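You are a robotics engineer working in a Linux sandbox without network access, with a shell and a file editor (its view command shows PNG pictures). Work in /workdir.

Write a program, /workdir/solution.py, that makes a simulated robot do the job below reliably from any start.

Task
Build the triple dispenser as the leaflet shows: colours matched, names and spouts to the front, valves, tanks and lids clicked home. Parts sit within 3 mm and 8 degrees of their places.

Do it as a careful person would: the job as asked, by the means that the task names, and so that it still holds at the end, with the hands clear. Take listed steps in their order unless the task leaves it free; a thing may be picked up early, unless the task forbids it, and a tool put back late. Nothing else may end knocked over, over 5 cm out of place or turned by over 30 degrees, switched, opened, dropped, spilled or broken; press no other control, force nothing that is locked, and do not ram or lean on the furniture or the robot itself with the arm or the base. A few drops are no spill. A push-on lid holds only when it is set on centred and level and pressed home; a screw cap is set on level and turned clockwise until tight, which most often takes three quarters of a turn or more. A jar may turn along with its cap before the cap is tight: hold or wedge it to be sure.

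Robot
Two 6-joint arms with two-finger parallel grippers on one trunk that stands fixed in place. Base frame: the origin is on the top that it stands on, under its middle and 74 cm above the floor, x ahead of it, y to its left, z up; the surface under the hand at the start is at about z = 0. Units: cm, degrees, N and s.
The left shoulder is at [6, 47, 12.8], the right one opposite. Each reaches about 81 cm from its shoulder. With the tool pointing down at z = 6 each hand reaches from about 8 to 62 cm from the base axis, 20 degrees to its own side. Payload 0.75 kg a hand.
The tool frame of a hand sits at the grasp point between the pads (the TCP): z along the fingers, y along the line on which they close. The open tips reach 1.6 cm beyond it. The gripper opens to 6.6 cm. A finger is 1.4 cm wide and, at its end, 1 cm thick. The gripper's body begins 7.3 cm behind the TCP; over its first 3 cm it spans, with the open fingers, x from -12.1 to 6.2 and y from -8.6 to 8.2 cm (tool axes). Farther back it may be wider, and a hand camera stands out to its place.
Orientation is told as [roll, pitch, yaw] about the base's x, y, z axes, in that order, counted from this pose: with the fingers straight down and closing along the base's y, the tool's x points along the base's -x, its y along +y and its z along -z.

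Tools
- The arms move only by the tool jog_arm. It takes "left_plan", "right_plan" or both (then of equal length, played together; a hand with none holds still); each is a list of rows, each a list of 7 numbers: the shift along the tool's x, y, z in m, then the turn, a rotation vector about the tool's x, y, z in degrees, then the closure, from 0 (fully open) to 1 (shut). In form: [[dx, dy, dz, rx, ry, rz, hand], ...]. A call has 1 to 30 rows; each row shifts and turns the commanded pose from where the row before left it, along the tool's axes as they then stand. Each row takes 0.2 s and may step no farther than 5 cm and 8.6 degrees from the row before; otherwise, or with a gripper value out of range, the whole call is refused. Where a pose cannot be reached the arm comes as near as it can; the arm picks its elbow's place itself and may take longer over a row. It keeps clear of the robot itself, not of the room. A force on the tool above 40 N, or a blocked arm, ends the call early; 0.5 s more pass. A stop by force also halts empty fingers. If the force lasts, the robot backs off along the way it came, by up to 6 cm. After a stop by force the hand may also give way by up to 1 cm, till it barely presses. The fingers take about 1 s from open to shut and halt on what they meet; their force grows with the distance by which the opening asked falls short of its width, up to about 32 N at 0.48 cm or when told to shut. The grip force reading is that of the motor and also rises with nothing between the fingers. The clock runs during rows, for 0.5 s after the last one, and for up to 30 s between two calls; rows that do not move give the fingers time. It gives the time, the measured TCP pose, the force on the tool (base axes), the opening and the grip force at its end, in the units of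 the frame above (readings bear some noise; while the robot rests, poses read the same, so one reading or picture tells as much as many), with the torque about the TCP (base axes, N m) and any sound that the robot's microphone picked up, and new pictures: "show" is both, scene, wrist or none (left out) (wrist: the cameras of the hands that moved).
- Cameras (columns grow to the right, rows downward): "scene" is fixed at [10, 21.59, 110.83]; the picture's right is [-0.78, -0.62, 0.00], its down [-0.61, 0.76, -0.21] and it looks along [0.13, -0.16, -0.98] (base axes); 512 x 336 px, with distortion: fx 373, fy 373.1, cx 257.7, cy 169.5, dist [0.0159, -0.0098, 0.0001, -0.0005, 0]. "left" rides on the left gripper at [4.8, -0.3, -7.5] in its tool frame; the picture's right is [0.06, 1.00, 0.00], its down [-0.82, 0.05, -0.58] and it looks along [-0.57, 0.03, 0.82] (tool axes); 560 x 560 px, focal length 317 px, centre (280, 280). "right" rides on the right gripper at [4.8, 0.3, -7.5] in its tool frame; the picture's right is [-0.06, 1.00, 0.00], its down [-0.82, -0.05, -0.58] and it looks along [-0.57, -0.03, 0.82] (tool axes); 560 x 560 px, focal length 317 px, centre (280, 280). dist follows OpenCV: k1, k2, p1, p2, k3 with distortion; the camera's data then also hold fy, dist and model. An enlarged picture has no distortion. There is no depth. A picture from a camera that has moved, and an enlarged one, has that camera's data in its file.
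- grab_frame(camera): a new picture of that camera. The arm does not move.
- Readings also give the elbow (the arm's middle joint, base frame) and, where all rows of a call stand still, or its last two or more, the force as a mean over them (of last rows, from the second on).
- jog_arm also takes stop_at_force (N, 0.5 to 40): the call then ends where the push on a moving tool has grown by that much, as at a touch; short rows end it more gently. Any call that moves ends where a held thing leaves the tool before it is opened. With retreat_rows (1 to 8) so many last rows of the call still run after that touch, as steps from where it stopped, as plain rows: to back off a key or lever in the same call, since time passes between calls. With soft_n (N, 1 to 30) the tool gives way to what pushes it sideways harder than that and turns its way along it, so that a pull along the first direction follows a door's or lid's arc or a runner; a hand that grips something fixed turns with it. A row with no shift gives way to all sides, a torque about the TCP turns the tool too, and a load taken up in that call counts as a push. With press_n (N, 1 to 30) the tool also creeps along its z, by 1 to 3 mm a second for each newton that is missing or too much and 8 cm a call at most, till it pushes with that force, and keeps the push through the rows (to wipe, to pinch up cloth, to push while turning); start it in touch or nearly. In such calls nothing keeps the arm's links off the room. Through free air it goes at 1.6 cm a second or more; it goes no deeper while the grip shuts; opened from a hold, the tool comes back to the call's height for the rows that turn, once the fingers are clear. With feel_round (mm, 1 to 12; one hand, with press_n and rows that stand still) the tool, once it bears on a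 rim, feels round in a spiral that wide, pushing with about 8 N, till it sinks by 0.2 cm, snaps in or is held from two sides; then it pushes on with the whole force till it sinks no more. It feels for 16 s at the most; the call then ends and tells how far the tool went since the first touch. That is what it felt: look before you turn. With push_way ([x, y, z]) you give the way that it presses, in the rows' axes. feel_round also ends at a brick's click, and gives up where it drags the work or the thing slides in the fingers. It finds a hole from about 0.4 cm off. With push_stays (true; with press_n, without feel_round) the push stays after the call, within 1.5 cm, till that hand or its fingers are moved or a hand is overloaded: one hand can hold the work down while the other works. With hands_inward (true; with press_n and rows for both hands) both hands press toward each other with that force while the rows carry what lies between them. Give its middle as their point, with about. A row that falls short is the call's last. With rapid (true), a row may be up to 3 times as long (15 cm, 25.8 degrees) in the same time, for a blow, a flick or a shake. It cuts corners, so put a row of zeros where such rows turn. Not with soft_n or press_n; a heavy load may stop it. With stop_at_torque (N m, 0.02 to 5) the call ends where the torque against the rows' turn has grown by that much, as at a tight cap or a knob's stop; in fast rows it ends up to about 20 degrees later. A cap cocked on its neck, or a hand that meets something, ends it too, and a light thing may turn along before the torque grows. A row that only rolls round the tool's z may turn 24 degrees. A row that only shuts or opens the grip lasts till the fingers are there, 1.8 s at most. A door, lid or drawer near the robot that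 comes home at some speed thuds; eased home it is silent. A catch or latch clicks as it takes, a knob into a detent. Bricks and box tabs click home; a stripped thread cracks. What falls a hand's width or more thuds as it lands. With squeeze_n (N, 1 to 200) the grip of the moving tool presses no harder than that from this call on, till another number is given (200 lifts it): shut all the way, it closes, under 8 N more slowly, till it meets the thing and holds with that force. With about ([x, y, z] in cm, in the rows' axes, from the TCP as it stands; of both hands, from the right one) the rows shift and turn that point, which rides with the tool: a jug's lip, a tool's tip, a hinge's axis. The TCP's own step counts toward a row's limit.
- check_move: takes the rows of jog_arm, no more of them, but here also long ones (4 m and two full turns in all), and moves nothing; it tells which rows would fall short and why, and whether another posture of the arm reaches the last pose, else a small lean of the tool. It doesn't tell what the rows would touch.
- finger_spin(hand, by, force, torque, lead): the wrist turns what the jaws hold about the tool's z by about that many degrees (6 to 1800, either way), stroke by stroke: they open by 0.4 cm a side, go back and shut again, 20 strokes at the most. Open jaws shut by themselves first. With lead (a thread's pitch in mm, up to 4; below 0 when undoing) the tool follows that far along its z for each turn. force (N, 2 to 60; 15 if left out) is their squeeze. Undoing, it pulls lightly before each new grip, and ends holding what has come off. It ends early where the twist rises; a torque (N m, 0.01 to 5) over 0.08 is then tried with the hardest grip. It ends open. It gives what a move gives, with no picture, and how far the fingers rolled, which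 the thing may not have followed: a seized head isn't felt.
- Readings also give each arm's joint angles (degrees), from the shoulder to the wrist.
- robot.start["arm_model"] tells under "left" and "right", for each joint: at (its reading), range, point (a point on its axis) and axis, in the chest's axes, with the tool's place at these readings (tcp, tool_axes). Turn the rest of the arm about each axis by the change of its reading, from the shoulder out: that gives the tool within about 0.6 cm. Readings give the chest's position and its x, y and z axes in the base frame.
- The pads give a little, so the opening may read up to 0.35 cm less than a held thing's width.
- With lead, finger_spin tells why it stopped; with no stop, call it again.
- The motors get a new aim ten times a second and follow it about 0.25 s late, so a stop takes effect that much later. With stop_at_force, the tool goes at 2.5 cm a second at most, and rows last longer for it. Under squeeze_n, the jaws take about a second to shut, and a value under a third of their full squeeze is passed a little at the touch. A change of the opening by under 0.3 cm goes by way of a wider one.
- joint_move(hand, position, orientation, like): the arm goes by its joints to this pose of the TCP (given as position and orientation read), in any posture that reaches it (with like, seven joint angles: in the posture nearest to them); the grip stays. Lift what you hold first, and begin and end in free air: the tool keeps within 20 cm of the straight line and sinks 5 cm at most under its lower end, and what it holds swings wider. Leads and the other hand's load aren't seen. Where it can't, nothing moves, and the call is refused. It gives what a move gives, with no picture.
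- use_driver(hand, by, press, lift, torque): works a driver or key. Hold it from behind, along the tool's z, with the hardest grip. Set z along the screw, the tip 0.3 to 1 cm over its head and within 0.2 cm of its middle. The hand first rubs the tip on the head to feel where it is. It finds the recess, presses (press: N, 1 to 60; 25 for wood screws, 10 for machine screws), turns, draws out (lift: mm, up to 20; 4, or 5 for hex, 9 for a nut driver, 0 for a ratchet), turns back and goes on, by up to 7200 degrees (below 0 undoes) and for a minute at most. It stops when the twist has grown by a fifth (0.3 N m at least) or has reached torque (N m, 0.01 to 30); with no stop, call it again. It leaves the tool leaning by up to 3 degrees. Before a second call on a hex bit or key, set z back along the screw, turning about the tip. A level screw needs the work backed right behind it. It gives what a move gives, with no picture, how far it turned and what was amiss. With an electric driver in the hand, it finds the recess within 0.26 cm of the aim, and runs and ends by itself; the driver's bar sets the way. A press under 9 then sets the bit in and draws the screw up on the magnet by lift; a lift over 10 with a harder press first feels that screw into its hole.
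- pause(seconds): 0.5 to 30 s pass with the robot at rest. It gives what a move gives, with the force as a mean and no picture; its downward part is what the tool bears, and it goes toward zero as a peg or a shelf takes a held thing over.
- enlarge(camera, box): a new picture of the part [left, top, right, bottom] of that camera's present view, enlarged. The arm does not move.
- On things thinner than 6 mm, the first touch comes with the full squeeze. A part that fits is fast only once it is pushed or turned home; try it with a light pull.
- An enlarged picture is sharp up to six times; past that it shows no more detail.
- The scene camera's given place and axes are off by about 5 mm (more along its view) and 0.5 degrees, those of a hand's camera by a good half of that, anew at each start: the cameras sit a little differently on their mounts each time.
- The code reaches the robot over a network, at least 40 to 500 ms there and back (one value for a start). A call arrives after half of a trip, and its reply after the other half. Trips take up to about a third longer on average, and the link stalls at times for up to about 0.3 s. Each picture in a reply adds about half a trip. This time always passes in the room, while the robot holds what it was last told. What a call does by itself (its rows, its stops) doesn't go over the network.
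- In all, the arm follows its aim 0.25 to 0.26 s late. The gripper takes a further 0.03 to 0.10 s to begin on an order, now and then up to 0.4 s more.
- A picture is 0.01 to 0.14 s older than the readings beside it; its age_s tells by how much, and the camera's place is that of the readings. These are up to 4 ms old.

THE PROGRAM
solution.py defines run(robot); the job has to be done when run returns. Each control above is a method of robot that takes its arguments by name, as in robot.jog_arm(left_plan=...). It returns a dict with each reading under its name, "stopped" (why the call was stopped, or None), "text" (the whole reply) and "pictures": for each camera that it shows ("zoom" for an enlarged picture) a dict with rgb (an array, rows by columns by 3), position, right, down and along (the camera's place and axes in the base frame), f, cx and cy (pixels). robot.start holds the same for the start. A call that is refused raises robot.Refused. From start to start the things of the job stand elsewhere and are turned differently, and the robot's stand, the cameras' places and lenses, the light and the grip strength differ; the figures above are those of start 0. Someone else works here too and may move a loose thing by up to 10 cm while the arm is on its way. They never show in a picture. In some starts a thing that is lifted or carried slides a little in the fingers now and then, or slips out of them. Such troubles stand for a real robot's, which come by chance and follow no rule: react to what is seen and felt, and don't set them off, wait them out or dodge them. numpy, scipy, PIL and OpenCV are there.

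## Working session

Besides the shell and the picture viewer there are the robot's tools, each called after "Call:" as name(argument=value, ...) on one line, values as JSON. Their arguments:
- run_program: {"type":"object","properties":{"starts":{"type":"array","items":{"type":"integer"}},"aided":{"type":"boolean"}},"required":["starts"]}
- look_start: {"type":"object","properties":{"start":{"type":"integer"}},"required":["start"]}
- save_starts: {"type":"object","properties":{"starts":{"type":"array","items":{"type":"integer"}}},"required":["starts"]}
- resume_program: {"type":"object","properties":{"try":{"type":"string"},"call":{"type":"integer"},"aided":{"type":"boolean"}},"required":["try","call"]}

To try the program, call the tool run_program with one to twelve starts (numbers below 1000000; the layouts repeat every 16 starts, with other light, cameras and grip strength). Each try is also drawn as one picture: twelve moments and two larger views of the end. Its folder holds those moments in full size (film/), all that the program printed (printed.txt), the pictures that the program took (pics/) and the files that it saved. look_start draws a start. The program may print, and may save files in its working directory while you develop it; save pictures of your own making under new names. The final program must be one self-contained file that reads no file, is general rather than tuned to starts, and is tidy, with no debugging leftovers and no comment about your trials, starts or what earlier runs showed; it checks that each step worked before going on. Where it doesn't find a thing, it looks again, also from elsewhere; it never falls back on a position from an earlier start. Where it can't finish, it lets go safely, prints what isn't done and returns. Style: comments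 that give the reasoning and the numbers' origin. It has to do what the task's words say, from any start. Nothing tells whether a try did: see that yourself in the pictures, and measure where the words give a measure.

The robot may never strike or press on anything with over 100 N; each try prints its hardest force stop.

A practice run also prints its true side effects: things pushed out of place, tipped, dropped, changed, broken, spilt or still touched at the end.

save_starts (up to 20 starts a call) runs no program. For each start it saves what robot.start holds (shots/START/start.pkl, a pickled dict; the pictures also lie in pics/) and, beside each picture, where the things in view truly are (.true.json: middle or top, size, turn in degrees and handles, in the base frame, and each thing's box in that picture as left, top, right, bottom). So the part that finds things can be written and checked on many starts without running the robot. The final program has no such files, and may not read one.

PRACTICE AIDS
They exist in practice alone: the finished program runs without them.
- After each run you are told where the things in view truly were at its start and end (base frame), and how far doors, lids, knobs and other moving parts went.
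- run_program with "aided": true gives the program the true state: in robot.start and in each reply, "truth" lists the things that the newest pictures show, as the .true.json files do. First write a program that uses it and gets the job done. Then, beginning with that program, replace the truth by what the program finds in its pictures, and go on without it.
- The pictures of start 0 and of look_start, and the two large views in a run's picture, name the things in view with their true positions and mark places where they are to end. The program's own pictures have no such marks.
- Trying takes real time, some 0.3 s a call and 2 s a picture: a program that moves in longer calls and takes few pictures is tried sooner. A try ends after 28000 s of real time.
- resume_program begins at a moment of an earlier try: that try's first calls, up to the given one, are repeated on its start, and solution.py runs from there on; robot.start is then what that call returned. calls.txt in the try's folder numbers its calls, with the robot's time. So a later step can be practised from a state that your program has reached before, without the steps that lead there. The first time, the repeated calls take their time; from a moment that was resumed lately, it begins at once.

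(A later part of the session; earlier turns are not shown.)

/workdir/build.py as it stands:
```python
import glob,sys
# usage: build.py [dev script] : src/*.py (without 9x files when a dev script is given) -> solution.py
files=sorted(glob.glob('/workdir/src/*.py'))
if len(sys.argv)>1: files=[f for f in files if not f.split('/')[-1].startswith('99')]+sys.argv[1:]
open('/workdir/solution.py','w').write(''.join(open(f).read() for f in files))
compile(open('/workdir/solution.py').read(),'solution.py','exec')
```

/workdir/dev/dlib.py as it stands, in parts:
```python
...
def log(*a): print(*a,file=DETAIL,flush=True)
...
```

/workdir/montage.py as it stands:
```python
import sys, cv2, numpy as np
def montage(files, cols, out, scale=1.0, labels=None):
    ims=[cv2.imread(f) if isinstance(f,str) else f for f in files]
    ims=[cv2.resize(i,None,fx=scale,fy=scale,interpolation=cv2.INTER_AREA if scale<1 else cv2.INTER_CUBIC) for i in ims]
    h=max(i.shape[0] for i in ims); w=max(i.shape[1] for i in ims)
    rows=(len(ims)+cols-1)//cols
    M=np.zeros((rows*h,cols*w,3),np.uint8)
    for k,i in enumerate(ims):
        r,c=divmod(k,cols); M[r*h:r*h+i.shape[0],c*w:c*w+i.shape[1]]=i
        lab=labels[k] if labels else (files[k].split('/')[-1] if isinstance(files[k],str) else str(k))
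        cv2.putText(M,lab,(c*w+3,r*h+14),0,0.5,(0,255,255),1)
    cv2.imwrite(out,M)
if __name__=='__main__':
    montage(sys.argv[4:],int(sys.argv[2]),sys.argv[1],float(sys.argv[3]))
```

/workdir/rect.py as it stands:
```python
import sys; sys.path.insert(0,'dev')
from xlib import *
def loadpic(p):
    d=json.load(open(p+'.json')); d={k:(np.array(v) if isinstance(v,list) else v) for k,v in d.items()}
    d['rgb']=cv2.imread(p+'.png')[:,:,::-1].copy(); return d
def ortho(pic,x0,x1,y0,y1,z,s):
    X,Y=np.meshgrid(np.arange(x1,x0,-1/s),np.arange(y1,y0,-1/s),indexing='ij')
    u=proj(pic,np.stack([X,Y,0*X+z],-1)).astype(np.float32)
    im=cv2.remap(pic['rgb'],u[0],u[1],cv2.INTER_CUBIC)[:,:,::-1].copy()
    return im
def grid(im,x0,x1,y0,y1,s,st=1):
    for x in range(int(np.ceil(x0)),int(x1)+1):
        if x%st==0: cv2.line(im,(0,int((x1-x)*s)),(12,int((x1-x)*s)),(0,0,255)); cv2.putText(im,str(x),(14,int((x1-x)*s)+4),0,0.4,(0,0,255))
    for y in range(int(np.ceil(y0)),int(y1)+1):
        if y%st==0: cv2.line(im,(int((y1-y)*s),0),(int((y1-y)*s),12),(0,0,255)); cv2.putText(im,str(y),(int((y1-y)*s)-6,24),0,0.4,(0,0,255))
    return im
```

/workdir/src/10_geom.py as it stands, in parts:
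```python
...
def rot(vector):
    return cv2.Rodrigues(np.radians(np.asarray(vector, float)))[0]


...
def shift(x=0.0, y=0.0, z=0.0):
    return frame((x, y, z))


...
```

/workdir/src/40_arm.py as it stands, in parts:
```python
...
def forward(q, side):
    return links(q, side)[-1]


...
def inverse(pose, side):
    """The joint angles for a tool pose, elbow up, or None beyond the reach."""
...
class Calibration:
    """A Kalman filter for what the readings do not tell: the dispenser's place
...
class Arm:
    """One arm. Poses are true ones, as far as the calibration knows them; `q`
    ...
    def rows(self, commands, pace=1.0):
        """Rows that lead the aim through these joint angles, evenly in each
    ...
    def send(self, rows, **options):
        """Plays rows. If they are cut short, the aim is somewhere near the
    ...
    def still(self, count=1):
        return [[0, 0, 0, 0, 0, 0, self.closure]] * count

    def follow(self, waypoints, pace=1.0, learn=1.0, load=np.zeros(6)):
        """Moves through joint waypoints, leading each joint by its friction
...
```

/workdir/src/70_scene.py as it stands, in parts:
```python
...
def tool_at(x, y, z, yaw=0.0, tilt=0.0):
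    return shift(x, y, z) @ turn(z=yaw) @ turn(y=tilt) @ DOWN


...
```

```bash
cd /workdir && cut -c1-110 runs/012_start12/detail.txt | tail -36
```

```text
wig1 cmd [33.42 47.96 97.95] q [33.51 48.17 97.82] e [-0.23 -0.09 -0.21  0.16  0.13  0.02] [-12.9, 33.6, 0.0, 
wig1 cmd [33.35 48.66 97.32] q [33.5  49.31 97.09] e [-0.17 -0.15 -0.64  0.16  0.22  0.08] [-12.8, 33.6, 0.0, 
wig1 cmd [33.29 49.35 96.69] q [33.44 49.55 96.61] e [-0.17 -0.15 -0.2   0.16  0.08  0.08] [-12.8, 33.6, 0.0, 
wig1 cmd [33.23 50.01 96.08] q [33.51 50.03 96.16] e [-0.19 -0.27 -0.02  0.16 -0.08  0.06] [-12.8, 33.7, 0.0, 
wig1 cmd [33.19 50.66 95.47] q [33.54 50.44 95.72] e [-0.16 -0.34  0.22  0.16 -0.25  0.08] [-12.8, 33.7, 0.0, 
wig1 cmd [33.16 51.29 94.87] q [33.5  51.42 94.88] e [-0.16 -0.34 -0.13  0.16 -0.    0.08] [-12.8, 33.7, 0.0, 
wig1 cmd [33.14 51.9  94.28] q [33.59 51.92 94.39] e [-0.13 -0.45 -0.01  0.16 -0.11  0.11] [-12.8, 33.7, 0.0, 
wig1 cmd [33.13 52.5  93.7 ] q [33.67 52.46 93.88] e [-0.12 -0.54  0.04  0.16 -0.18  0.12] [-12.8, 33.7, 0.0, 
wig1 cmd [33.12 53.08 93.12] q [33.47 53.17 93.05] e [-0.11 -0.35 -0.09  0.16  0.07  0.13] [-12.8, 33.7, 0.0, 
wig1 cmd [33.13 53.65 92.55] q [33.56 53.64 92.6 ] e [-0.11 -0.43  0.01  0.16 -0.05  0.02] [-12.8, 33.7, 0.0, 
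wig1 cmd [33.14 54.2  91.99] q [33.59 54.39 92.02] e [-0.11 -0.45 -0.19  0.16 -0.03  0.02] [-12.8, 33.7, 0.0, 
wig1 cmd [33.16 54.74 91.43] q [33.5  55.28 91.13] e [-0.12 -0.33 -0.54  0.16  0.3   0.01] [-12.8, 33.7, 0.0, 
wig3 cmd [33.48 47.72 98.23] q [33.83 47.23 98.64] e [-0.2  -0.36  0.49  0.34 -0.4  -0.22] [-13.0, 33.9, 0.0, 
wig3 cmd [33.4  48.43 97.6 ] q [33.84 47.97 97.99] e [-0.18 -0.44  0.46  0.34 -0.39 -0.2 ] [-13.0, 33.9, 0.0, 
wig3 cmd [33.33 49.12 96.97] q [33.78 49.07 97.15] e [-0.18 -0.45  0.05  0.34 -0.17 -0.21] [-13.0, 33.9, 0.0, 
wig3 cmd [33.28 49.79 96.36] q [33.86 49.7  96.44] e [-0.2  -0.58  0.09  0.34 -0.08 -0.23] [-13.0, 33.9, 0.0, 
wig3 cmd [33.24 50.44 95.75] q [33.8  50.21 95.99] e [-0.21 -0.57  0.23  0.34 -0.24 -0.24] [-13.0, 33.9, 0.0, 
wig3 cmd [33.2  51.08 95.15] q [33.75 50.88 95.27] e [-0.19 -0.55  0.2   0.34 -0.12 -0.22] [-13.0, 33.9, 0.0, 
wig3 cmd [33.18 51.7  94.56] q [33.78 51.38 94.74] e [-0.17 -0.6   0.32  0.34 -0.18 -0.21] [-13.0, 34.0, 0.0, 
wig3 cmd [33.16 52.3  93.97] q [33.87 51.57 94.46] e [-0.19 -0.71  0.73  0.34 -0.49 -0.23] [-13.0, 34.0, 0.0, 
wig3 cmd [33.16 52.88 93.39] q [33.9  52.34 93.76] e [-0.18 -0.75  0.54  0.34 -0.37 -0.22] [-13.0, 34.0, 0.0, 
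wig3 cmd [33.16 53.45 92.82] q [33.86 53.01 93.24] e [-0.17 -0.7   0.45  0.34 -0.42 -0.22] [-13.0, 34.0, 0.0, 
wig3 cmd [33.17 54.01 92.25] q [33.8  53.61 92.49] e [-0.17 -0.63  0.4   0.34 -0.24 -0.22] [-13.0, 34.0, 0.0, 
wig3 cmd [33.19 54.55 91.69] q [33.87 54.22 92.  ] e [-0.19 -0.69  0.33  0.34 -0.31 -0.24] [-13.0, 34.0, 0.0, 
roll3 cmd [33.41 47.97 98.14] q [33.69 47.93 98.27] e [-0.16 -0.28  0.04  0.26 -0.13  0.26] [-12.8, 33.9, 0.0,
roll3 cmd [33.34 48.68 97.51] q [33.82 48.39 97.69] e [-0.15 -0.48  0.29  0.26 -0.18  0.16] [-12.8, 33.9, 0.0,
roll3 cmd [33.28 49.36 96.89] q [33.87 49.03 97.19] e [-0.19 -0.59  0.33  0.26 -0.31  0.13] [-12.8, 33.9, 0.0,
roll3 cmd [33.23 50.03 96.27] q [33.87 49.68 96.54] e [-0.19 -0.65  0.34  0.26 -0.27  0.22] [-12.8, 34.0, 0.0,
roll3 cmd [33.18 50.68 95.67] q [33.97 49.95 96.17] e [-0.17 -0.79  0.72  0.26 -0.51  0.14] [-12.8, 34.0, 0.0,
roll3 cmd [33.15 51.31 95.07] q [33.86 50.9  95.34] e [-0.17 -0.71  0.41  0.26 -0.27  0.03] [-12.8, 34.0, 0.0,
roll3 cmd [33.13 51.92 94.48] q [33.92 50.94 95.23] e [-0.16 -0.79  0.98  0.26 -0.76 -0.06] [-12.8, 34.0, 0.0,
roll3 cmd [33.12 52.51 93.89] q [33.91 51.82 94.28] e [-0.18 -0.79  0.7   0.26 -0.39  0.22] [-12.8, 34.0, 0.0,
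roll3 cmd [33.12 53.1  93.32] q [33.93 52.46 93.81] e [-0.2  -0.81  0.63  0.26 -0.49 -0.11] [-12.8, 34.1, 0.0,
roll3 cmd [33.12 53.66 92.75] q [33.98 53.03 93.19] e [-0.18 -0.86  0.63  0.26 -0.45  0.11] [-12.8, 34.1, 0.0,
roll3 cmd [33.13 54.21 92.18] q [33.96 53.58 92.66] e [-0.16 -0.82  0.63  0.26 -0.48  0.03] [-12.8, 34.1, 0.0,
roll3 cmd [33.15 54.75 91.62] q [34.01 53.95 92.24] e [-0.2  -0.86  0.8   0.26 -0.62  0.09] [-12.8, 34.1, 0.0,
```

```bash
cd /workdir && cat > dev/e9.py <<'E'
def run(robot):
    arm=Arm(robot,'left',Calibration()); side='left'
    def rec(t):
        a,c=forward(arm.q,side),forward(arm.command,side); d=rot((0,0,-13))@(a-c)[:3,3]
        log(t,'cmd',arm.command[[1,2,4]],'e',(arm.command-arm.q)[[1,2,4]],'d',d,arm.force.round(1)); return np.r_[arm.command-arm.q,d]
    arm.follow([inverse(tool_at(35,50,24),side),inverse(tool_at(54,58,19,13),side)]); rec('go')
    def seq(name,d,n,split,still=2):
        arm.follow([inverse(tool_at(54,58,19,13),side)]);arm.follow([inverse(tool_at(56,58.5,19,13),side)])
        C=forward(arm.command,side); E=[]
        for k in range(n):
            qs=[inverse(shift(*np.array(d)*(j+1)/split)@C,side) for j in range(split)]; C=shift(*d)@C
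            arm.send(arm.rows(qs)+arm.still(still)); E.append(rec(name))
        print(name,np.mean(E[3:],0),np.std(np.diff(E[3:],axis=0),0))
    out=rot((0,0,13))[:,0]; d=np.r_[out[:2]*.02,-.3]
    seq('s1',d,14,1); seq('s1long',d,14,1,12); seq('s4',d,14,4); seq('s12',d,14,12); seq('small',d/3,14,1);  seq('big',d*3,8,1)
    C=forward(arm.command,side); q0=arm.command.copy(); q1=inverse(shift(z=1.5)@C,side)
    for k in range(8): arm.send(arm.rows([q1,q0])+arm.still(2)); rec('repeat')
    print(arm.reply['text'])
E
python3 build.py dev/dlib.py dev/e9.py
```

```text
(no output)
```

Call:
run_program(starts=[12], aided=true)

```text
start 12: the program ran to its end; ended at 189 s after 99 calls; force stops 0; side effects: none; picture: runs/013_start12/film.png
truly, at the start (base frame, cm): name plate middle [17.5, 3.0, 1.2], turned -28.0 degrees; rubber seal middle [25.0, 48.5, 0.5], turned 35.0 degrees; strainer middle [50.3, 24.6, 1.5], turned -146.0 degrees; name plate middle [54.1, -11.5, 1.2], turned -109.0 degrees; rubber seal middle [43.5, 23.2, 0.5], turned -110.0 degrees; strainer middle [45.4, 1.8, 1.5], turned -66.0 degrees; name plate middle [23.6, -10.6, 1.2], turned -144.0 degrees; rubber seal middle [21.0, 21.3, 0.5], turned -178.0 degrees; strainer middle [35.1, -21.1, 1.5], turned -72.0 degrees; dosing valve middle [21.7, 37.0, 2.6], turned -4.0 degrees; dispenser tank middle [57.3, 36.2, 4.0], turned -86.0 degrees; tank lid middle [50.7, -29.9, 1.2], turned -25.0 degrees; dosing valve middle [30.9, 30.5, 2.6], turned -103.0 degrees; dispenser tank middle [54.5, 47.3, 4.0], turned -63.0 degrees; tank lid middle [31.9, -9.7, 1.2], turned -67.0 degrees; dosing valve middle [30.3, 39.6, 2.6], turned -79.0 degrees
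truly, at the end (base frame, cm): name plate middle [17.5, 3.0, 1.2], turned -28.0 degrees; rubber seal middle [25.0, 48.5, 0.5], turned 35.0 degrees; strainer middle [50.3, 24.6, 1.5], turned -146.0 degrees; name plate middle [54.1, -11.5, 1.2], turned -109.0 degrees; rubber seal middle [43.5, 23.2, 0.5], turned -110.0 degrees; strainer middle [45.4, 1.8, 1.5], turned -66.0 degrees; name plate middle [23.6, -10.6, 1.2], turned -144.0 degrees; rubber seal middle [21.0, 21.3, 0.5], turned -178.0 degrees; strainer middle [35.1, -21.1, 1.5], turned -72.0 degrees; dosing valve middle [21.7, 37.0, 2.6], turned -4.0 degrees; dispenser tank middle [57.3, 36.2, 4.0], turned -86.0 degrees; tank lid middle [50.7, -29.9, 1.2], turned -25.0 degrees; dosing valve middle [30.9, 30.5, 2.6], turned -103.0 degrees; dispenser tank middle [54.5, 47.3, 4.0], turned -63.0 degrees; tank lid middle [31.9, -9.7, 1.2], turned -67.0 degrees; dosing valve middle [30.3, 39.6, 2.6], turned -79.0 degrees
s1 [-0.24 -0.04  0.19  0.43 -0.13 -0.08  0.02  0.06  0.06] [0.01 0.07 0.1  0.   0.1  0.04 0.02 0.01 0.06]
s1long [-0.14 -0.7   0.45  0.26 -0.33 -0.19  0.07  0.04 -0.4 ] [0.02 0.07 0.18 0.   0.11 0.04 0.03 0.02 0.09]
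s4 [-0.14 -0.7  -0.53  0.44  0.26  0.11 -0.05 -0.03 -0.9 ] [0.02 0.09 0.25 0.   0.18 0.04 0.04 0.02 0.08]
s12 [-0.19  0.26 -1.12  0.37  0.11 -0.42 -0.33  0.04 -0.34] [0.02 0.06 0.26 0.03 0.17 0.02 0.04 0.01 0.11]
small [-0.13  0.9  -1.19  0.25 -0.2   0.18 -0.49  0.03  0.19] [0.02 0.08 0.23 0.03 0.15 0.04 0.03 0.01 0.09]
big [-0.13  1.37 -1.07  0.16 -0.37 -0.04 -0.53  0.07  0.68] [0.01 0.06 0.15 0.   0.04 0.01 0.05 0.01 0.07]
clock: 189.3
left_position: [56.34, 58.42, 11.81]
left_orientation: [-0.2, 0.1, 13.2]
left_contact_force: [4.1, 2.0, 1.7]
left_mean force: [2.69, 0.89, 1.89]
left_wrist_torque: [-0.04, 0.17, -0.02]
left_grip_width: 6.59
left_grip_force: 0.1
left_joint angles: [-12.9, 34.2, 0.0, 60.7, 0.2, 85.3, 0.2]
left_elbow: [27.07, 51.83, 34.17]
right_position: [28.99, -0.02, 21.98]
right_orientation: [-1.0, 0.2, 0.1]
right_contact_force: [0.6, -0.3, -0.1]
right_mean force: [0.16, -0.17, 0.04]
right_wrist_torque: [-0.01, -0.02, -0.02]
right_grip_width: 6.59
right_grip_force: 0.0
right_joint angles: [64.0, 43.1, 0.0, 24.9, -0.3, 113.0, 63.8]
right_elbow: [16.94, -24.61, 30.68]
left joints allow a turn about the tool's z of: [170.0, -170.0]
chest position: [0.0, 0.0, 12.79]
chest axes: [[1.0, 0.0, 0.0], [0.0, 1.0, 0.0], [0.0, 0.0, 1.0]]
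```

```bash
cd /workdir && cut -c1-120 runs/013_start12/detail.txt | sed 's/cmd \[[^]]*\]//' | awk '{print}' | head -90
```

```text
go  e [ 0.36 -1.03  0.47] d [-0.19 -0.23 -0.23] [-7.5 -1.7 -3.6]
s1  e [ 0.33 -0.36 -0.05] d [-0.15  0.1   0.11] [-0.4  0.2  1.3]
s1  e [ 0.3  -0.67  0.3 ] d [-0.11  0.08 -0.08] [2.3 0.8 2.7]
s1  e [ 0.19 -0.43  0.18] d [-0.08  0.09 -0.06] [1.4 0.6 2.2]
s1  e [ 0.08 -0.22  0.06] d [-0.05  0.09 -0.04] [2.4 0.7 2.6]
s1  e [ 0.14 -0.18  0.07] d [-0.04  0.07  0.03] [2.  0.7 2.7]
s1  e [ 0.01  0.01 -0.09] d [-0.03  0.07  0.01] [2.4 0.3 2.6]
s1  e [-0.02 -0.01  0.06] d [ 0.02  0.07 -0.03] [2.  0.6 2.7]
s1  e [-0.1   0.23 -0.11] d [0.04 0.07 0.03] [1.2 0.2 2.4]
s1  e [-0.09  0.26 -0.14] d [0.04 0.05 0.05] [1.9 0.4 2.6]
s1  e [-0.16  0.43 -0.24] d [0.06 0.05 0.08] [2.  0.2 2.4]
s1  e [-0.08  0.35 -0.24] d [0.03 0.07 0.11] [1.9 0.5 2.6]
s1  e [-0.15  0.33 -0.16] d [0.06 0.05 0.04] [1.9 0.8 2.8]
s1  e [-0.04  0.42 -0.25] d [0.05 0.06 0.18] [1.5 0.8 2.5]
s1  e [-0.02  0.49 -0.35] d [0.05 0.03 0.24] [2.  0.6 2.5]
s1long  e [-0.27  0.69 -0.49] d [0.05 0.05 0.11] [-0.4 -0.1  1.7]
s1long  e [-0.42  0.85 -0.5 ] d [0.1  0.07 0.06] [1.5 0.4 2.4]
s1long  e [-0.51  0.8  -0.47] d [ 0.11  0.07 -0.04] [2.  0.4 2.4]
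s1long  e [-0.59  0.33 -0.21] d [ 0.07  0.07 -0.36] [3.5 0.8 2.4]
s1long  e [-0.63  0.5  -0.34] d [ 0.08  0.06 -0.31] [3.1 0.6 2.4]
s1long  e [-0.77  0.33 -0.33] d [ 0.04  0.06 -0.52] [4.2 1.1 2.4]
s1long  e [-0.64  0.28 -0.21] d [ 0.06  0.04 -0.43] [2.8 0.8 1.9]
s1long  e [-0.74  0.58 -0.4 ] d [ 0.09  0.04 -0.37] [3.5 0.7 2.4]
s1long  e [-0.74  0.62 -0.46] d [ 0.08  0.06 -0.34] [3.4 0.8 2.3]
s1long  e [-0.75  0.49 -0.31] d [ 0.09  0.04 -0.42] [3.2 1.  2.3]
s1long  e [-0.72  0.57 -0.42] d [ 0.08  0.02 -0.35] [3.5 0.8 2.4]
s1long  e [-0.7   0.45 -0.32] d [ 0.07 -0.01 -0.4 ] [3.4 0.9 2.4]
s1long  e [-0.75  0.55 -0.37] d [ 0.09  0.02 -0.39] [3.5 0.8 2.2]
s1long  e [-0.7   0.2  -0.27] d [-0.   -0.01 -0.53] [3.1 0.8 1.9]
s4  e [-0.52  0.96 -0.52] d [ 0.14 -0.08  0.03] [2.  0.3 2.4]
s4  e [-0.53  0.47 -0.41] d [ 0.04 -0.09 -0.24] [3.6 1.1 2.7]
s4  e [-0.71  0.37 -0.33] d [ 0.05 -0.08 -0.45] [ 0.9 -0.   1.3]
s4  e [-0.76  0.35 -0.26] d [ 0.08 -0.07 -0.51] [4.6 1.  2.6]
s4  e [-0.66 -0.22  0.1 ] d [ 0.02 -0.08 -0.71] [3.2 0.7 2. ]
s4  e [-0.75 -0.13  0.11] d [ 0.05 -0.04 -0.75] [5.  1.  2.6]
s4  e [-0.81 -0.16 -0.01] d [ 0.   -0.05 -0.81] [5.4 1.2 2.8]
s4  e [-0.7  -0.57  0.3 ] d [-0.03 -0.03 -0.93] [4.4 0.7 2. ]
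s4  e [-0.76 -0.59  0.18] d [-0.08 -0.03 -1.  ] [5.9 1.4 2.1]
s4  e [-0.76 -0.63  0.22] d [-0.09 -0.02 -1.02] [5.7 1.4 2.3]
s4  e [-0.74 -0.44  0.21] d [-0.04  0.03 -0.9 ] [4.8 1.5 2.4]
s4  e [-0.58 -0.91  0.52] d [-0.11  0.01 -1.  ] [5.4 1.6 2.2]
s4  e [-0.63 -1.03  0.59] d [-0.13 -0.   -1.11] [5.2 0.9 2.1]
s4  e [-0.53 -1.48  0.94] d [-0.18  0.   -1.26] [5.3 1.2 2. ]
s12  e [ 0.74 -1.96  1.04] d [-0.25  0.05 -0.35] [-3.2 -0.6 -0.4]
s12  e [ 0.56 -1.78  0.95] d [-0.22  0.03 -0.42] [3.  1.3 2.5]
s12  e [ 0.48 -1.32  0.67] d [-0.18  0.06 -0.26] [1.9 0.3 2.4]
s12  e [ 0.35 -1.04  0.32] d [-0.22  0.04 -0.23] [0.5 0.3 1.6]
s12  e [ 0.35 -1.41  0.59] d [-0.24  0.03 -0.42] [0.9 0.1 1.3]
s12  e [ 0.2  -1.21  0.34] d [-0.26  0.03 -0.45] [4.7 1.3 2.5]
s12  e [ 0.23 -1.38  0.37] d [-0.31  0.05 -0.51] [4.1 1.  2.8]
s12  e [ 0.19 -1.05  0.19] d [-0.27  0.03 -0.38] [3.9 0.8 2.4]
s12  e [ 0.18 -1.1   0.05] d [-0.34  0.03 -0.41] [2.7 0.7 1.4]
s12  e [ 0.25 -1.29  0.17] d [-0.37  0.04 -0.45] [3.  0.8 1.7]
s12  e [ 0.25 -1.15  0.02] d [-0.38  0.04 -0.37] [5.4 1.3 2.1]
s12  e [ 0.23 -0.7  -0.3 ] d [-0.35  0.05 -0.16] [4.6 1.3 2.2]
s12  e [ 0.32 -0.98 -0.31] d [-0.45  0.04 -0.22] [3.3 1.  1.8]
s12  e [ 0.35 -0.97 -0.25] d [-0.43  0.04 -0.19] [5.1 1.2 2.1]
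small  e [ 1.17 -1.23 -0.01] d [-0.46  0.01  0.41] [-7.5 -2.  -2.4]
small  e [ 1.15 -1.04 -0.18] d [-0.47  0.01  0.49] [-4.1 -0.6 -0.7]
small  e [ 1.06 -0.74 -0.39] d [-0.45  0.02  0.57] [ 0.1 -0.1  1.6]
small  e [ 0.98 -0.51 -0.65] d [-0.47  0.02  0.62] [ 0.  -0.1  1.9]
small  e [ 1.06 -0.74 -0.39] d [-0.45  0.04  0.57] [2.3 0.1 2.8]
small  e [ 0.99 -1.07 -0.19] d [-0.46  0.02  0.33] [3.2 0.4 2.6]
small  e [ 0.86 -1.07 -0.27] d [-0.48  0.03  0.22] [3.3 0.6 2.6]
small  e [ 0.93 -1.25 -0.14] d [-0.49  0.03  0.18] [4.1 0.8 2.9]
small  e [ 0.84 -1.02 -0.29] d [-0.47  0.04  0.22] [1.3 0.4 1.7]
small  e [ 0.86 -1.34 -0.1 ] d [-0.5   0.03  0.08] [4.4 1.4 2.8]
small  e [ 0.87 -1.57  0.03] d [-0.52  0.04 -0.04] [4.8 0.8 2.8]
small  e [ 0.9  -1.74  0.07] d [-0.56  0.03 -0.1 ] [5.1 1.  2.6]
small  e [ 0.89 -1.57 -0.09] d [-0.57  0.03 -0.02] [1.6 0.5 1.6]
small  e [ 0.74 -1.22 -0.19] d [-0.49  0.05  0.03] [4.1 1.1 2.6]
big  e [ 1.28 -0.72 -0.53] d [-0.51  0.1   0.78] [1.2 0.5 2.8]
big  e [ 1.07 -0.13 -0.91] d [-0.44  0.08  0.9 ] [1.  0.6 2.2]
big  e [ 1.06 -0.54 -0.69] d [-0.48  0.09  0.68] [2.  0.2 2.4]
big  e [ 1.15 -1.02 -0.4 ] d [-0.53  0.08  0.51] [2.6 0.6 2.6]
big  e [ 1.21 -1.11 -0.37] d [-0.55  0.07  0.52] [2.2 0.9 2.6]
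big  e [ 1.39 -1.05 -0.41] d [-0.54  0.06  0.71] [1.5 0.2 2.4]
big  e [ 1.46 -0.94 -0.38] d [-0.49  0.07  0.83] [1.4 0.6 2.4]
big  e [ 1.67 -1.23 -0.3 ] d [-0.56  0.06  0.87] [1.  0.4 2.3]
repeat  e [ 1.57 -1.43 -0.11] d [-0.57  0.06  0.68] [1.3 0.5 2.1]
repeat  e [ 1.53 -1.02 -0.38] d [-0.5   0.07  0.86] [0.3 0.3 2. ]
repeat  e [ 1.48 -1.36 -0.2 ] d [-0.57  0.05  0.64] [1.  0.4 2. ]
repeat  e [ 1.44 -1.05 -0.26] d [-0.47  0.07  0.76] [0.6 0.2 2.2]
repeat  e [ 1.4  -1.19 -0.18] d [-0.5   0.05  0.65] [0.9 0.3 2.4]
repeat  e [ 1.43 -1.74  0.04] d [-0.64  0.07  0.39] [2.4 0.4 2.1]
repeat  e [ 1.29 -1.27 -0.19] d [-0.54  0.07  0.51] [1.4 0.1 2. ]
repeat  e [ 1.36 -1.76 -0.07] d [-0.69  0.04  0.32] [2.7 0.9 1.9]
```

```bash
cd /workdir
cat cal_base.py; ls runs/011_start12/pics | head -100 | tr '\n' ' '; cat runs/011_start12/pics/$(ls runs/011_start12/pics | grep json | tail -1) | head -40
```

```text
from rect import *
from vcore import *
from scipy.optimize import least_squares
from montage import montage
log=pickle.load(open('runs/003_start9/log.pkl','rb')); L=[l for l in log if l['name'][0]=='b']
white=np.array([153,148,126.])
names='pitch vo vi vz0 vz1 px plo pli pwo pwi pz0 pz1'.split()
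g=np.array([8.5,2.68,2.38,3.0,3.5,-9.5,3.08,2.78,1.08,.78,.6,1.3])
def geo(g):
    pitch,vo,vi,vz0,vz1,px,plo,pli,pwo,pwi,pz0,pz1=g; out=[]
    for col,y in (('blue',pitch),('green',0),('orange',-pitch)):
        for x,xo,xi,yo,yi,z0,z1 in ((0,vo,vi,vo,vi,vz0,vz1),(px,pwo,pwi,plo,pli,pz0,pz1)):
            out+=[(box(x-xo,x-xi,y-yo,y+yo,z0,z1),col),(box(x+xi,x+xo,y-yo,y+yo,z0,z1),col),(box(x-xo,x+xo,y-yo,y-yi,z0,z1),col),(box(x-xo,x+xo,y+yi,y+yo,z0,z1),col)]
    return out
B=frame([31.9,15.0,0])
views=[View(l['pic'],white) for l in L]
Ts=[inv(v.T)@B for v in views]
def collect(v,T,g,reach):
    S=[Solid(V,c) for V,c in geo(g)]+[Solid(box(-3,3,-12.5,12.5,0,g[3]-.02),'grey')]; scene=[(s,T) for s in S]; out=[]
    cols=np.array([s.colour for s in S]+['none'])
    for k,s in enumerate(S[:-1]):
        o=outline(v,s,T,6)
        if o is None or not len(o[0]): continue
        i,j,t,u,n=o
        a,_=cast(v,scene,u-.7*n); b,_=cast(v,scene,u+3*n); ok=(cols[a]==s.colour)&(cols[b]!=s.colour)
        if not ok.any(): continue
        e,q,ci,co=find_edges(v,u[ok],n[ok],s.colour,reach); good=(q>.3)&(co.mean(1)>.27)
        out+= [(k,ii,jj,tt[0],*ee,*nn) for ii,jj,tt,ee,nn in zip(i[ok][good],j[ok][good],t[ok][good],e[good],n[ok][good])]
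    return np.array(out)
def res(v,T,V,o):
    k,i,j=o[:,:3].astype(int).T; t=o[:,3:4]; P=V[k,i]*(1-t)+V[k,j]*t
    return ((v.pix(apply(T,P))-o[:,4:6])*o[:,6:8]).sum(1)
V=np.array([a for a,_ in geo(g)])
for n,v in enumerate(views):
    for reach in (30,30,20,20,12,8,5):
        o=collect(v,Ts[n],g,reach)
        r=least_squares(lambda x:np.r_[res(v,twist(x)@Ts[n],V,o),x*[3,3,3,1,1,1]],np.zeros(6),loss='soft_l1',f_scale=reach/6)
        Ts[n]=twist(r.x)@Ts[n]
for reach in (6,5,4,3):
    O=[collect(v,T,g,reach) for v,T in zip(views,Ts)]
    def f(x):
        gg=x[:12]; V=np.array([a for a,_ in geo(gg)])
        return np.concatenate([res(v,twist(x[12+6*n:18+6*n])@Ts[n],V,O[n]) for n,v in enumerate(views)]+[[(gg[0]-8.5)*1e3,(gg[10]-.6)*1e3]])
    r=least_squares(f,np.r_[g,np.zeros(6*len(views))],loss='soft_l1',f_scale=.5)
    g=r.x[:12]; Ts=[twist(r.x[12+6*n:18+6*n])@Ts[n] for n in range(len(views))]
    print(dict(zip(names,g.round(3).tolist())),np.median(abs(r.fun)),len(r.fun))
ims=[]
for l,v,T,o in zip(L,views,Ts,O):
    rd=l['read']; H=frame(rd['left_position'],ori(rd['left_orientation']))
    Ht=B@inv(T)@inv(v.T)@H
    print(l['name'],rd['left_joint angles'],'dp',Ht[:3,3]-H[:3,3],'drot world',rotvec(Ht@inv(H)),'tool',rotvec(inv(H)@Ht))
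    im=l['pic']['rgb'][:,:,::-1].copy()
    for e in o: cv2.circle(im,(int(round(e[4])),int(round(e[5]))),1,(0,0,255),-1)
    ims.append(im)
montage(ims[:6],3,'v/a.png')
000_left.json 000_left.png 000_right.json 000_right.png 000_scene.json 000_scene.png 004_left.json 004_left.png 007_left.json 007_left.png 009_left.json 009_left.png 012_left.json 012_left.png 014_left.json 014_left.png 017_left.json 017_left.png 018_zoom.json 018_zoom.png 019_zoom.json 019_zoom.png 020_zoom.json 020_zoom.png 023_left.json 023_left.png 024_zoom.json 024_zoom.png 026_left.json 026_left.png 029_left.json 029_left.png 031_left.json 031_left.png 034_left.json 034_left.png 038_right.json 038_right.png 040_right.json 040_right.png 043_right.json 043_right.png 044_zoom.json 044_zoom.png 045_zoom.json 045_zoom.png 047_right.json 047_right.png 050_right.json 050_right.png 052_right.json 052_right.png 055_right.json 055_right.png 057_right.json 057_right.png 060_right.json 060_right.png 073_right.json 073_right.png 078_right.json 078_right.png 080_right.json 080_right.png 087_right.json 087_right.png 089_right.json 089_right.png 092_right.json 092_right.png 094_right.json 094_right.png 103_right.json 103_right.png 109_right.json 109_right.png 110_right.json 110_right.png 114_left.json 114_left.png 116_left.json 116_left.png 123_left.json 123_left.png 125_left.json 125_left.png 127_left.json 127_left.png 130_left.json 130_left.png 141_left.json 141_left.png 146_left.json 146_left.png 147_left.json 147_left.png 150_left.json 150_left.png 152_left.json 152_left.png {"position": [27.46, -12.79, 29.08], "right": [-0.8617, 0.5073, -0.004], "down": [0.063, 0.1147, 0.9914], "along": [0.5034, 0.8541, -0.1308], "f": 919.9, "cx": 290.2, "cy": 800.8, "age_s": 0.103}
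```

```bash
cd /workdir && ls && wc -l src/*.py dev/*.py && cat build.py dbg.py
```

```text
an1.pkl
an1.py
an1.txt
an2.py
an3.py
base0.pkl
build.py
cal.pkl
cal_base.py
cal_fing.py
cal_fing2.py
chk.py
dbg.py
dev
montage.py
pics
rect.py
runs
shots
solution.py
src
start0
t.py
v
   81 src/10_geom.py
  133 src/20_models.py
  217 src/30_vision.py
  233 src/40_arm.py
  245 src/50_eye.py
  173 src/60_plan.py
  161 src/70_scene.py
  115 src/80_job.py
   26 dev/dlib.py
   26 dev/e1.py
   31 dev/e2.py
   18 dev/e3.py
   29 dev/e4.py
   17 dev/e5.py
   51 dev/e6.py
   28 dev/e7.py
   40 dev/e8.py
   18 dev/e9.py
   19 dev/kin.py
   86 dev/vcore.py
   46 dev/xlib.py
 1793 total
import glob,sys
# usage: build.py [dev script] : src/*.py (without 9x files when a dev script is given) -> solution.py
files=sorted(glob.glob('/workdir/src/*.py'))
if len(sys.argv)>1: files=[f for f in files if not f.split('/')[-1].startswith('99')]+sys.argv[1:]
open('/workdir/solution.py','w').write(''.join(open(f).read() for f in files))
compile(open('/workdir/solution.py').read(),'solution.py','exec')
import os; os.environ["OPENBLAS_NUM_THREADS"]="1"
import glob, pickle, json, os, sys
def load_src(g, upto='99'):
    for f in sorted(glob.glob('/workdir/src/*.py')):
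        if os.path.basename(f)[:2]<=upto: exec(compile(open(f).read(),f,'exec'),g)
load_src(globals())
from montage import montage
np.set_printoptions(precision=2, suppress=True, linewidth=170)
def cam_pose(pic):
    U,_,Vt=np.linalg.svd(np.c_[pic['right'],pic['down'],pic['along']]); return frame(pic['position'],U@Vt)
def tool_pose(rd,h): return frame(rd[h+'_position'],Rotation.from_euler('xyz',rd[h+'_orientation'],degrees=True).as_matrix()@np.diag([-1.,1,-1]))
def bgr(view): return np.clip(view.image[:,:,::-1]*160,0,255).astype(np.uint8).copy()
def draw(im,view,solids,pose,col=(0,0,255),sc=1):
    for s in solids:
        Q=apply(pose,s.corners)
        if Q[:,2].min()>.3: cv2.polylines(im,[(cv2.convexHull(((view.pixels(Q)+.5)*sc-.5).astype(np.float32))*16).astype(np.int32)],True,col,1,cv2.LINE_AA,4)
def dots(im,fit,sc=1):
    for t,ok in zip(fit.targets,fit.on_edge): cv2.circle(im,tuple(int(round((a+.5)*sc-.5)) for a in t),1,(0,255,255) if ok else (255,0,255),-1)
def runlog(r): return pickle.load(open('/workdir/runs/%s/log.pkl'%r,'rb'))
class Replay:
    """stands in for the robot, from a log of pictures"""
    def __init__(s,start): s.start=start; s.next=None
    def grab_frame(s,camera): return dict(s.next['read'],pictures={camera:s.next['pic']})
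def start_of(s): return pickle.load(open('/workdir/shots/%d/start.pkl'%s,'rb'))
def truth_of(s):
    T={}
    for f in glob.glob('/workdir/shots/%d/pics/*.true.json'%s):
        for t in json.load(open(f))['things']: T[(t['name'],tuple(t['centre']))]=t
    return list(T.values())
```

```bash
cd /workdir && cat src/10_geom.py src/20_models.py
```

```text
import collections
import functools
import itertools

import cv2
import numpy as np
from scipy.spatial import ConvexHull
from scipy.spatial.transform import Rotation

# ---------------------------------------------------------------------------
# Geometry. Lengths are in cm, angles in degrees, poses are 4 x 4 matrices.
# A twist is a small change of pose: three shifts and a rotation vector.
# ---------------------------------------------------------------------------

norm = np.linalg.norm


def rot(vector):
    return cv2.Rodrigues(np.radians(np.asarray(vector, float)))[0]


def rotvec(pose):
    return Rotation.from_matrix(pose[:3, :3]).as_rotvec(degrees=True)


def frame(position=(0, 0, 0), rotation=np.eye(3)):
    pose = np.eye(4)
    pose[:3, :3], pose[:3, 3] = rotation, position
    return pose


def shift(x=0.0, y=0.0, z=0.0):
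    return frame((x, y, z))


def turn(x=0.0, y=0.0, z=0.0):
    return frame(rotation=rot((x, y, z)))


def inv(pose):
    return frame(-pose[:3, :3].T @ pose[:3, 3], pose[:3, :3].T)


def apply(pose, points):
    return np.asarray(points, float) @ pose[:3, :3].T + pose[:3, 3]


def twist(x):
    return frame(x[:3], rot(x[3:]))


def untwist(pose):
    return np.r_[pose[:3, 3], rotvec(pose)]


def adjoint(pose):
    """Carries a twist given in the axes of `pose` into the axes of its parent."""
    R, p = pose[:3, :3], pose[:3, 3]
    return np.block([[R, np.radians(np.cross(p, R.T).T)], [np.zeros((3, 3)), R]])


def spread(*sigmas):
    return np.diag(np.square(sigmas, dtype=float))


def wrap(angle):
    return (angle + 180.0) % 360.0 - 180.0


def heading(pose):
    return np.degrees(np.arctan2(pose[1, 0], pose[0, 0]))


def angle_between(a, b):
    return np.degrees(np.arctan2(norm(np.cross(a, b)), np.dot(a, b)))


def swing(a, b):
    """The smallest rotation that takes the direction a to the direction b."""
    axis = np.cross(a, b)
    return rot(axis / (norm(axis) + 1e-12) * angle_between(a, b))


# ---------------------------------------------------------------------------
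# Shapes. Every thing is a list of convex solids, so that its outline in a
# picture is the hull of the projected corners.
# ---------------------------------------------------------------------------

class Solid:
    """A convex solid. `colour` names what sets its outline off from the
    background (None: it only hides other things). A `hole` is an opening in a
    face of that colour."""

    def __init__(self, corners, colour=None, hole=False):
        self.corners, self.colour, self.hole = np.asarray(corners, float), colour, hole
        self.planes = np.unique(np.round(ConvexHull(self.corners).equations, 5), axis=0)


def box(xs, ys, zs, radius=0.0):
    """The corners of a box between these bounds, its edges rounded by `radius`."""
    bounds = np.array([xs, ys, zs], float)
    middle, half = bounds.mean(1), np.ptp(bounds, axis=1) / 2
    signs = np.array(list(itertools.product((-1, 1), repeat=3)))
    ways = np.r_[np.eye(3), (1 - np.eye(3)) / 2 ** 0.5] if radius else np.zeros((1, 3))
    return np.concatenate([middle + signs * (half - radius + radius * way) for way in ways])


def lathe(*rings, n=40):
    """The corners of a round body with these (radius, height) rings."""
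    a = np.arange(n) * 2 * np.pi / n
    return np.concatenate([np.c_[r * np.cos(a), r * np.sin(a), np.full(n, z)] for r, z in rings])


def both(half):
    return -half, half


# The dispenser's own axes start on the table under the middle valve socket,
# with x to its back and y to its left. Its sizes come from close pictures.
COLOURS = ("blue", "green", "orange")
PITCH = 8.5        # from column to column
FLOOR = 0.6        # height of the floor of a name plate's slot
DECK = 2.7         # height of the floor of a valve's socket
SLOT_X = -9.21     # the row of slots lies this far before the sockets


def socket(x, y, z, inner, height, colour):
    """A rectangular rim, 0.25 thick, round an opening of these half sizes."""
    (a, b), zs = inner, (z, z + height)
    bars = [((x + s * a, x + s * (a + 0.255)), (y - b - 0.255, y + b + 0.255)) for s in (-1, 1)]
    bars += [((x - a - 0.255, x + a + 0.255), (y + s * b, y + s * (b + 0.255))) for s in (-1, 1)]
    return [Solid(box(xs, ys, zs), colour) for xs, ys in bars]


def base_solids(columns):
    solids = [Solid(box(both(2.9), both(12.5), (0, DECK - 0.02))), Solid(box((-10.8, 2.9), both(12.5), (0, FLOOR - 0.02)))]
    for colour, y in columns.items():
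        solids += socket(0, y, DECK, (2.38, 2.38), 0.66, colour)
        solids += socket(SLOT_X, y, FLOOR, (0.78, 2.775), 0.81, colour)
    return solids


# A part's axes start in the middle of its underside, its front towards -x.
@functools.cache
def part_solids(kind, colour):
    if kind == "plate":
        return [Solid(box(both(0.7), both(2.7), (0, 2.4), 0.15), colour)]
    if kind == "valve":
        return [Solid(box(both(2.3), both(2.3), (0, 3.6), 0.2), colour),
                Solid(lathe((0.7, 3.6), (0.7, 5.08), (0.58, 5.2), n=20), "white"),
                Solid(box((-2.9, -2.3), both(1.5), (2.0, 3.3))),
                Solid(box((-4.9, -2.3), both(0.35), (0.5, 1.9)))]
    if kind == "seal":
        return [Solid(lathe((1.3, 0), (1.3, 0.9)), "black")]
    if kind == "tank":
        return [Solid(lathe((2.4, 0), (2.4, 8.0)), colour)]
    if kind == "strainer":
        return [Solid(lathe((2.35, 2.88), (2.23, 3.0)), "white"),
                Solid(lathe((1.85, 3.0), (1.85, 3.01)), "white", hole=True),
                Solid(lathe((2.34, 1.8), (2.34, 2.87))),
                Solid(lathe((1.85, 0), (2.1, 0.8), (2.1, 1.8)))]
    return [Solid(lathe((2.7, 0), (2.7, 2.25), (2.55, 2.4)), colour)]


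def finger_solids(opening, margin=0.0):
    """Both fingers in the tool's axes, each a wedge with a bulge at its root.
    A section is (half width, inner face, outer face, z); the wedge's last
    3 cm are exact enough to tell where a hand camera sits."""
    wedge = [(0.515, 0.12, 0.315, 2.06), (1.34, 0.25, 1.5, -1.5)]
    shank = [(1.34, 0.25, 1.5, -1.5), (2.2, 0.35, 2.5, -4.3), (2.1, 0.6, 2.9, -7.0)]
    bulge = [(2.1, 0.3, 2.1, -3.0), (3.0, 0.4, 2.7, -3.9), (3.1, 0.4, 3.0, -4.7), (2.6, 0.5, 3.0, -5.6)]
    solids = []
    for sections, colour in ((wedge, "black"), (shank, None), (bulge, None)):
        corners = np.array([(s * (x + margin), opening / 2 + y, z + margin)
                            for x, inner, outer, z in sections
                            for y in (inner - margin, outer + margin) for s in (-1, 1)])
        solids += [Solid(corners * (1, side, 1), colour) for side in (-1, 1)]
    return solids


def leaflet_solids():
    """An A3 sheet folded like a tent, with its axes in the middle of its lower edge."""
    return [Solid([(x, y, z) for x, z in ((0, 0), (15.2, 26.3), (16, 0)) for y in both(21)])]


def robot_solids():
    """The camera pole and the arms' feet."""
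    solids = [Solid(lathe((6, 0), (6, 4), (3.5, 8), (3.5, 50), n=12))]
    for y in both(47):
        solids += [Solid(lathe(*rings, n=12) + (6, y, 0)) for rings in (((11.5, 0), (11.5, 1.5)), ((8, 0), (7, 18)))]
    return solids


class Thing:
    """A part or a piece of the surroundings, and where it is."""

    def __init__(self, kind, colour, pose, solids=None):
        self.kind, self.colour, self.pose = kind, colour, pose
        self.solids = solids or part_solids(kind, colour)
        self.corners = np.concatenate([solid.corners for solid in self.solids])
        self.front_known = kind not in ("plate", "valve")
        self.evidence = 0.0

    def __str__(self):
        return f"{self.colour} {self.kind}" if self.colour in COLOURS else self.kind

    def middle(self):
        corners = self.solids[0].corners
        return apply(self.pose, (corners.min(0) + corners.max(0)) / 2)

    def shift_to(self, pose):
        """Takes on a better pose, keeping its front the way that it was known."""
        step = {"plate": 180, "valve": 90}.get(self.kind, 360)
        self.pose = max((pose @ turn(z=yaw) for yaw in range(0, 360, step)), key=lambda option: option[:3, 0] @ self.pose[:3, 0])
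```

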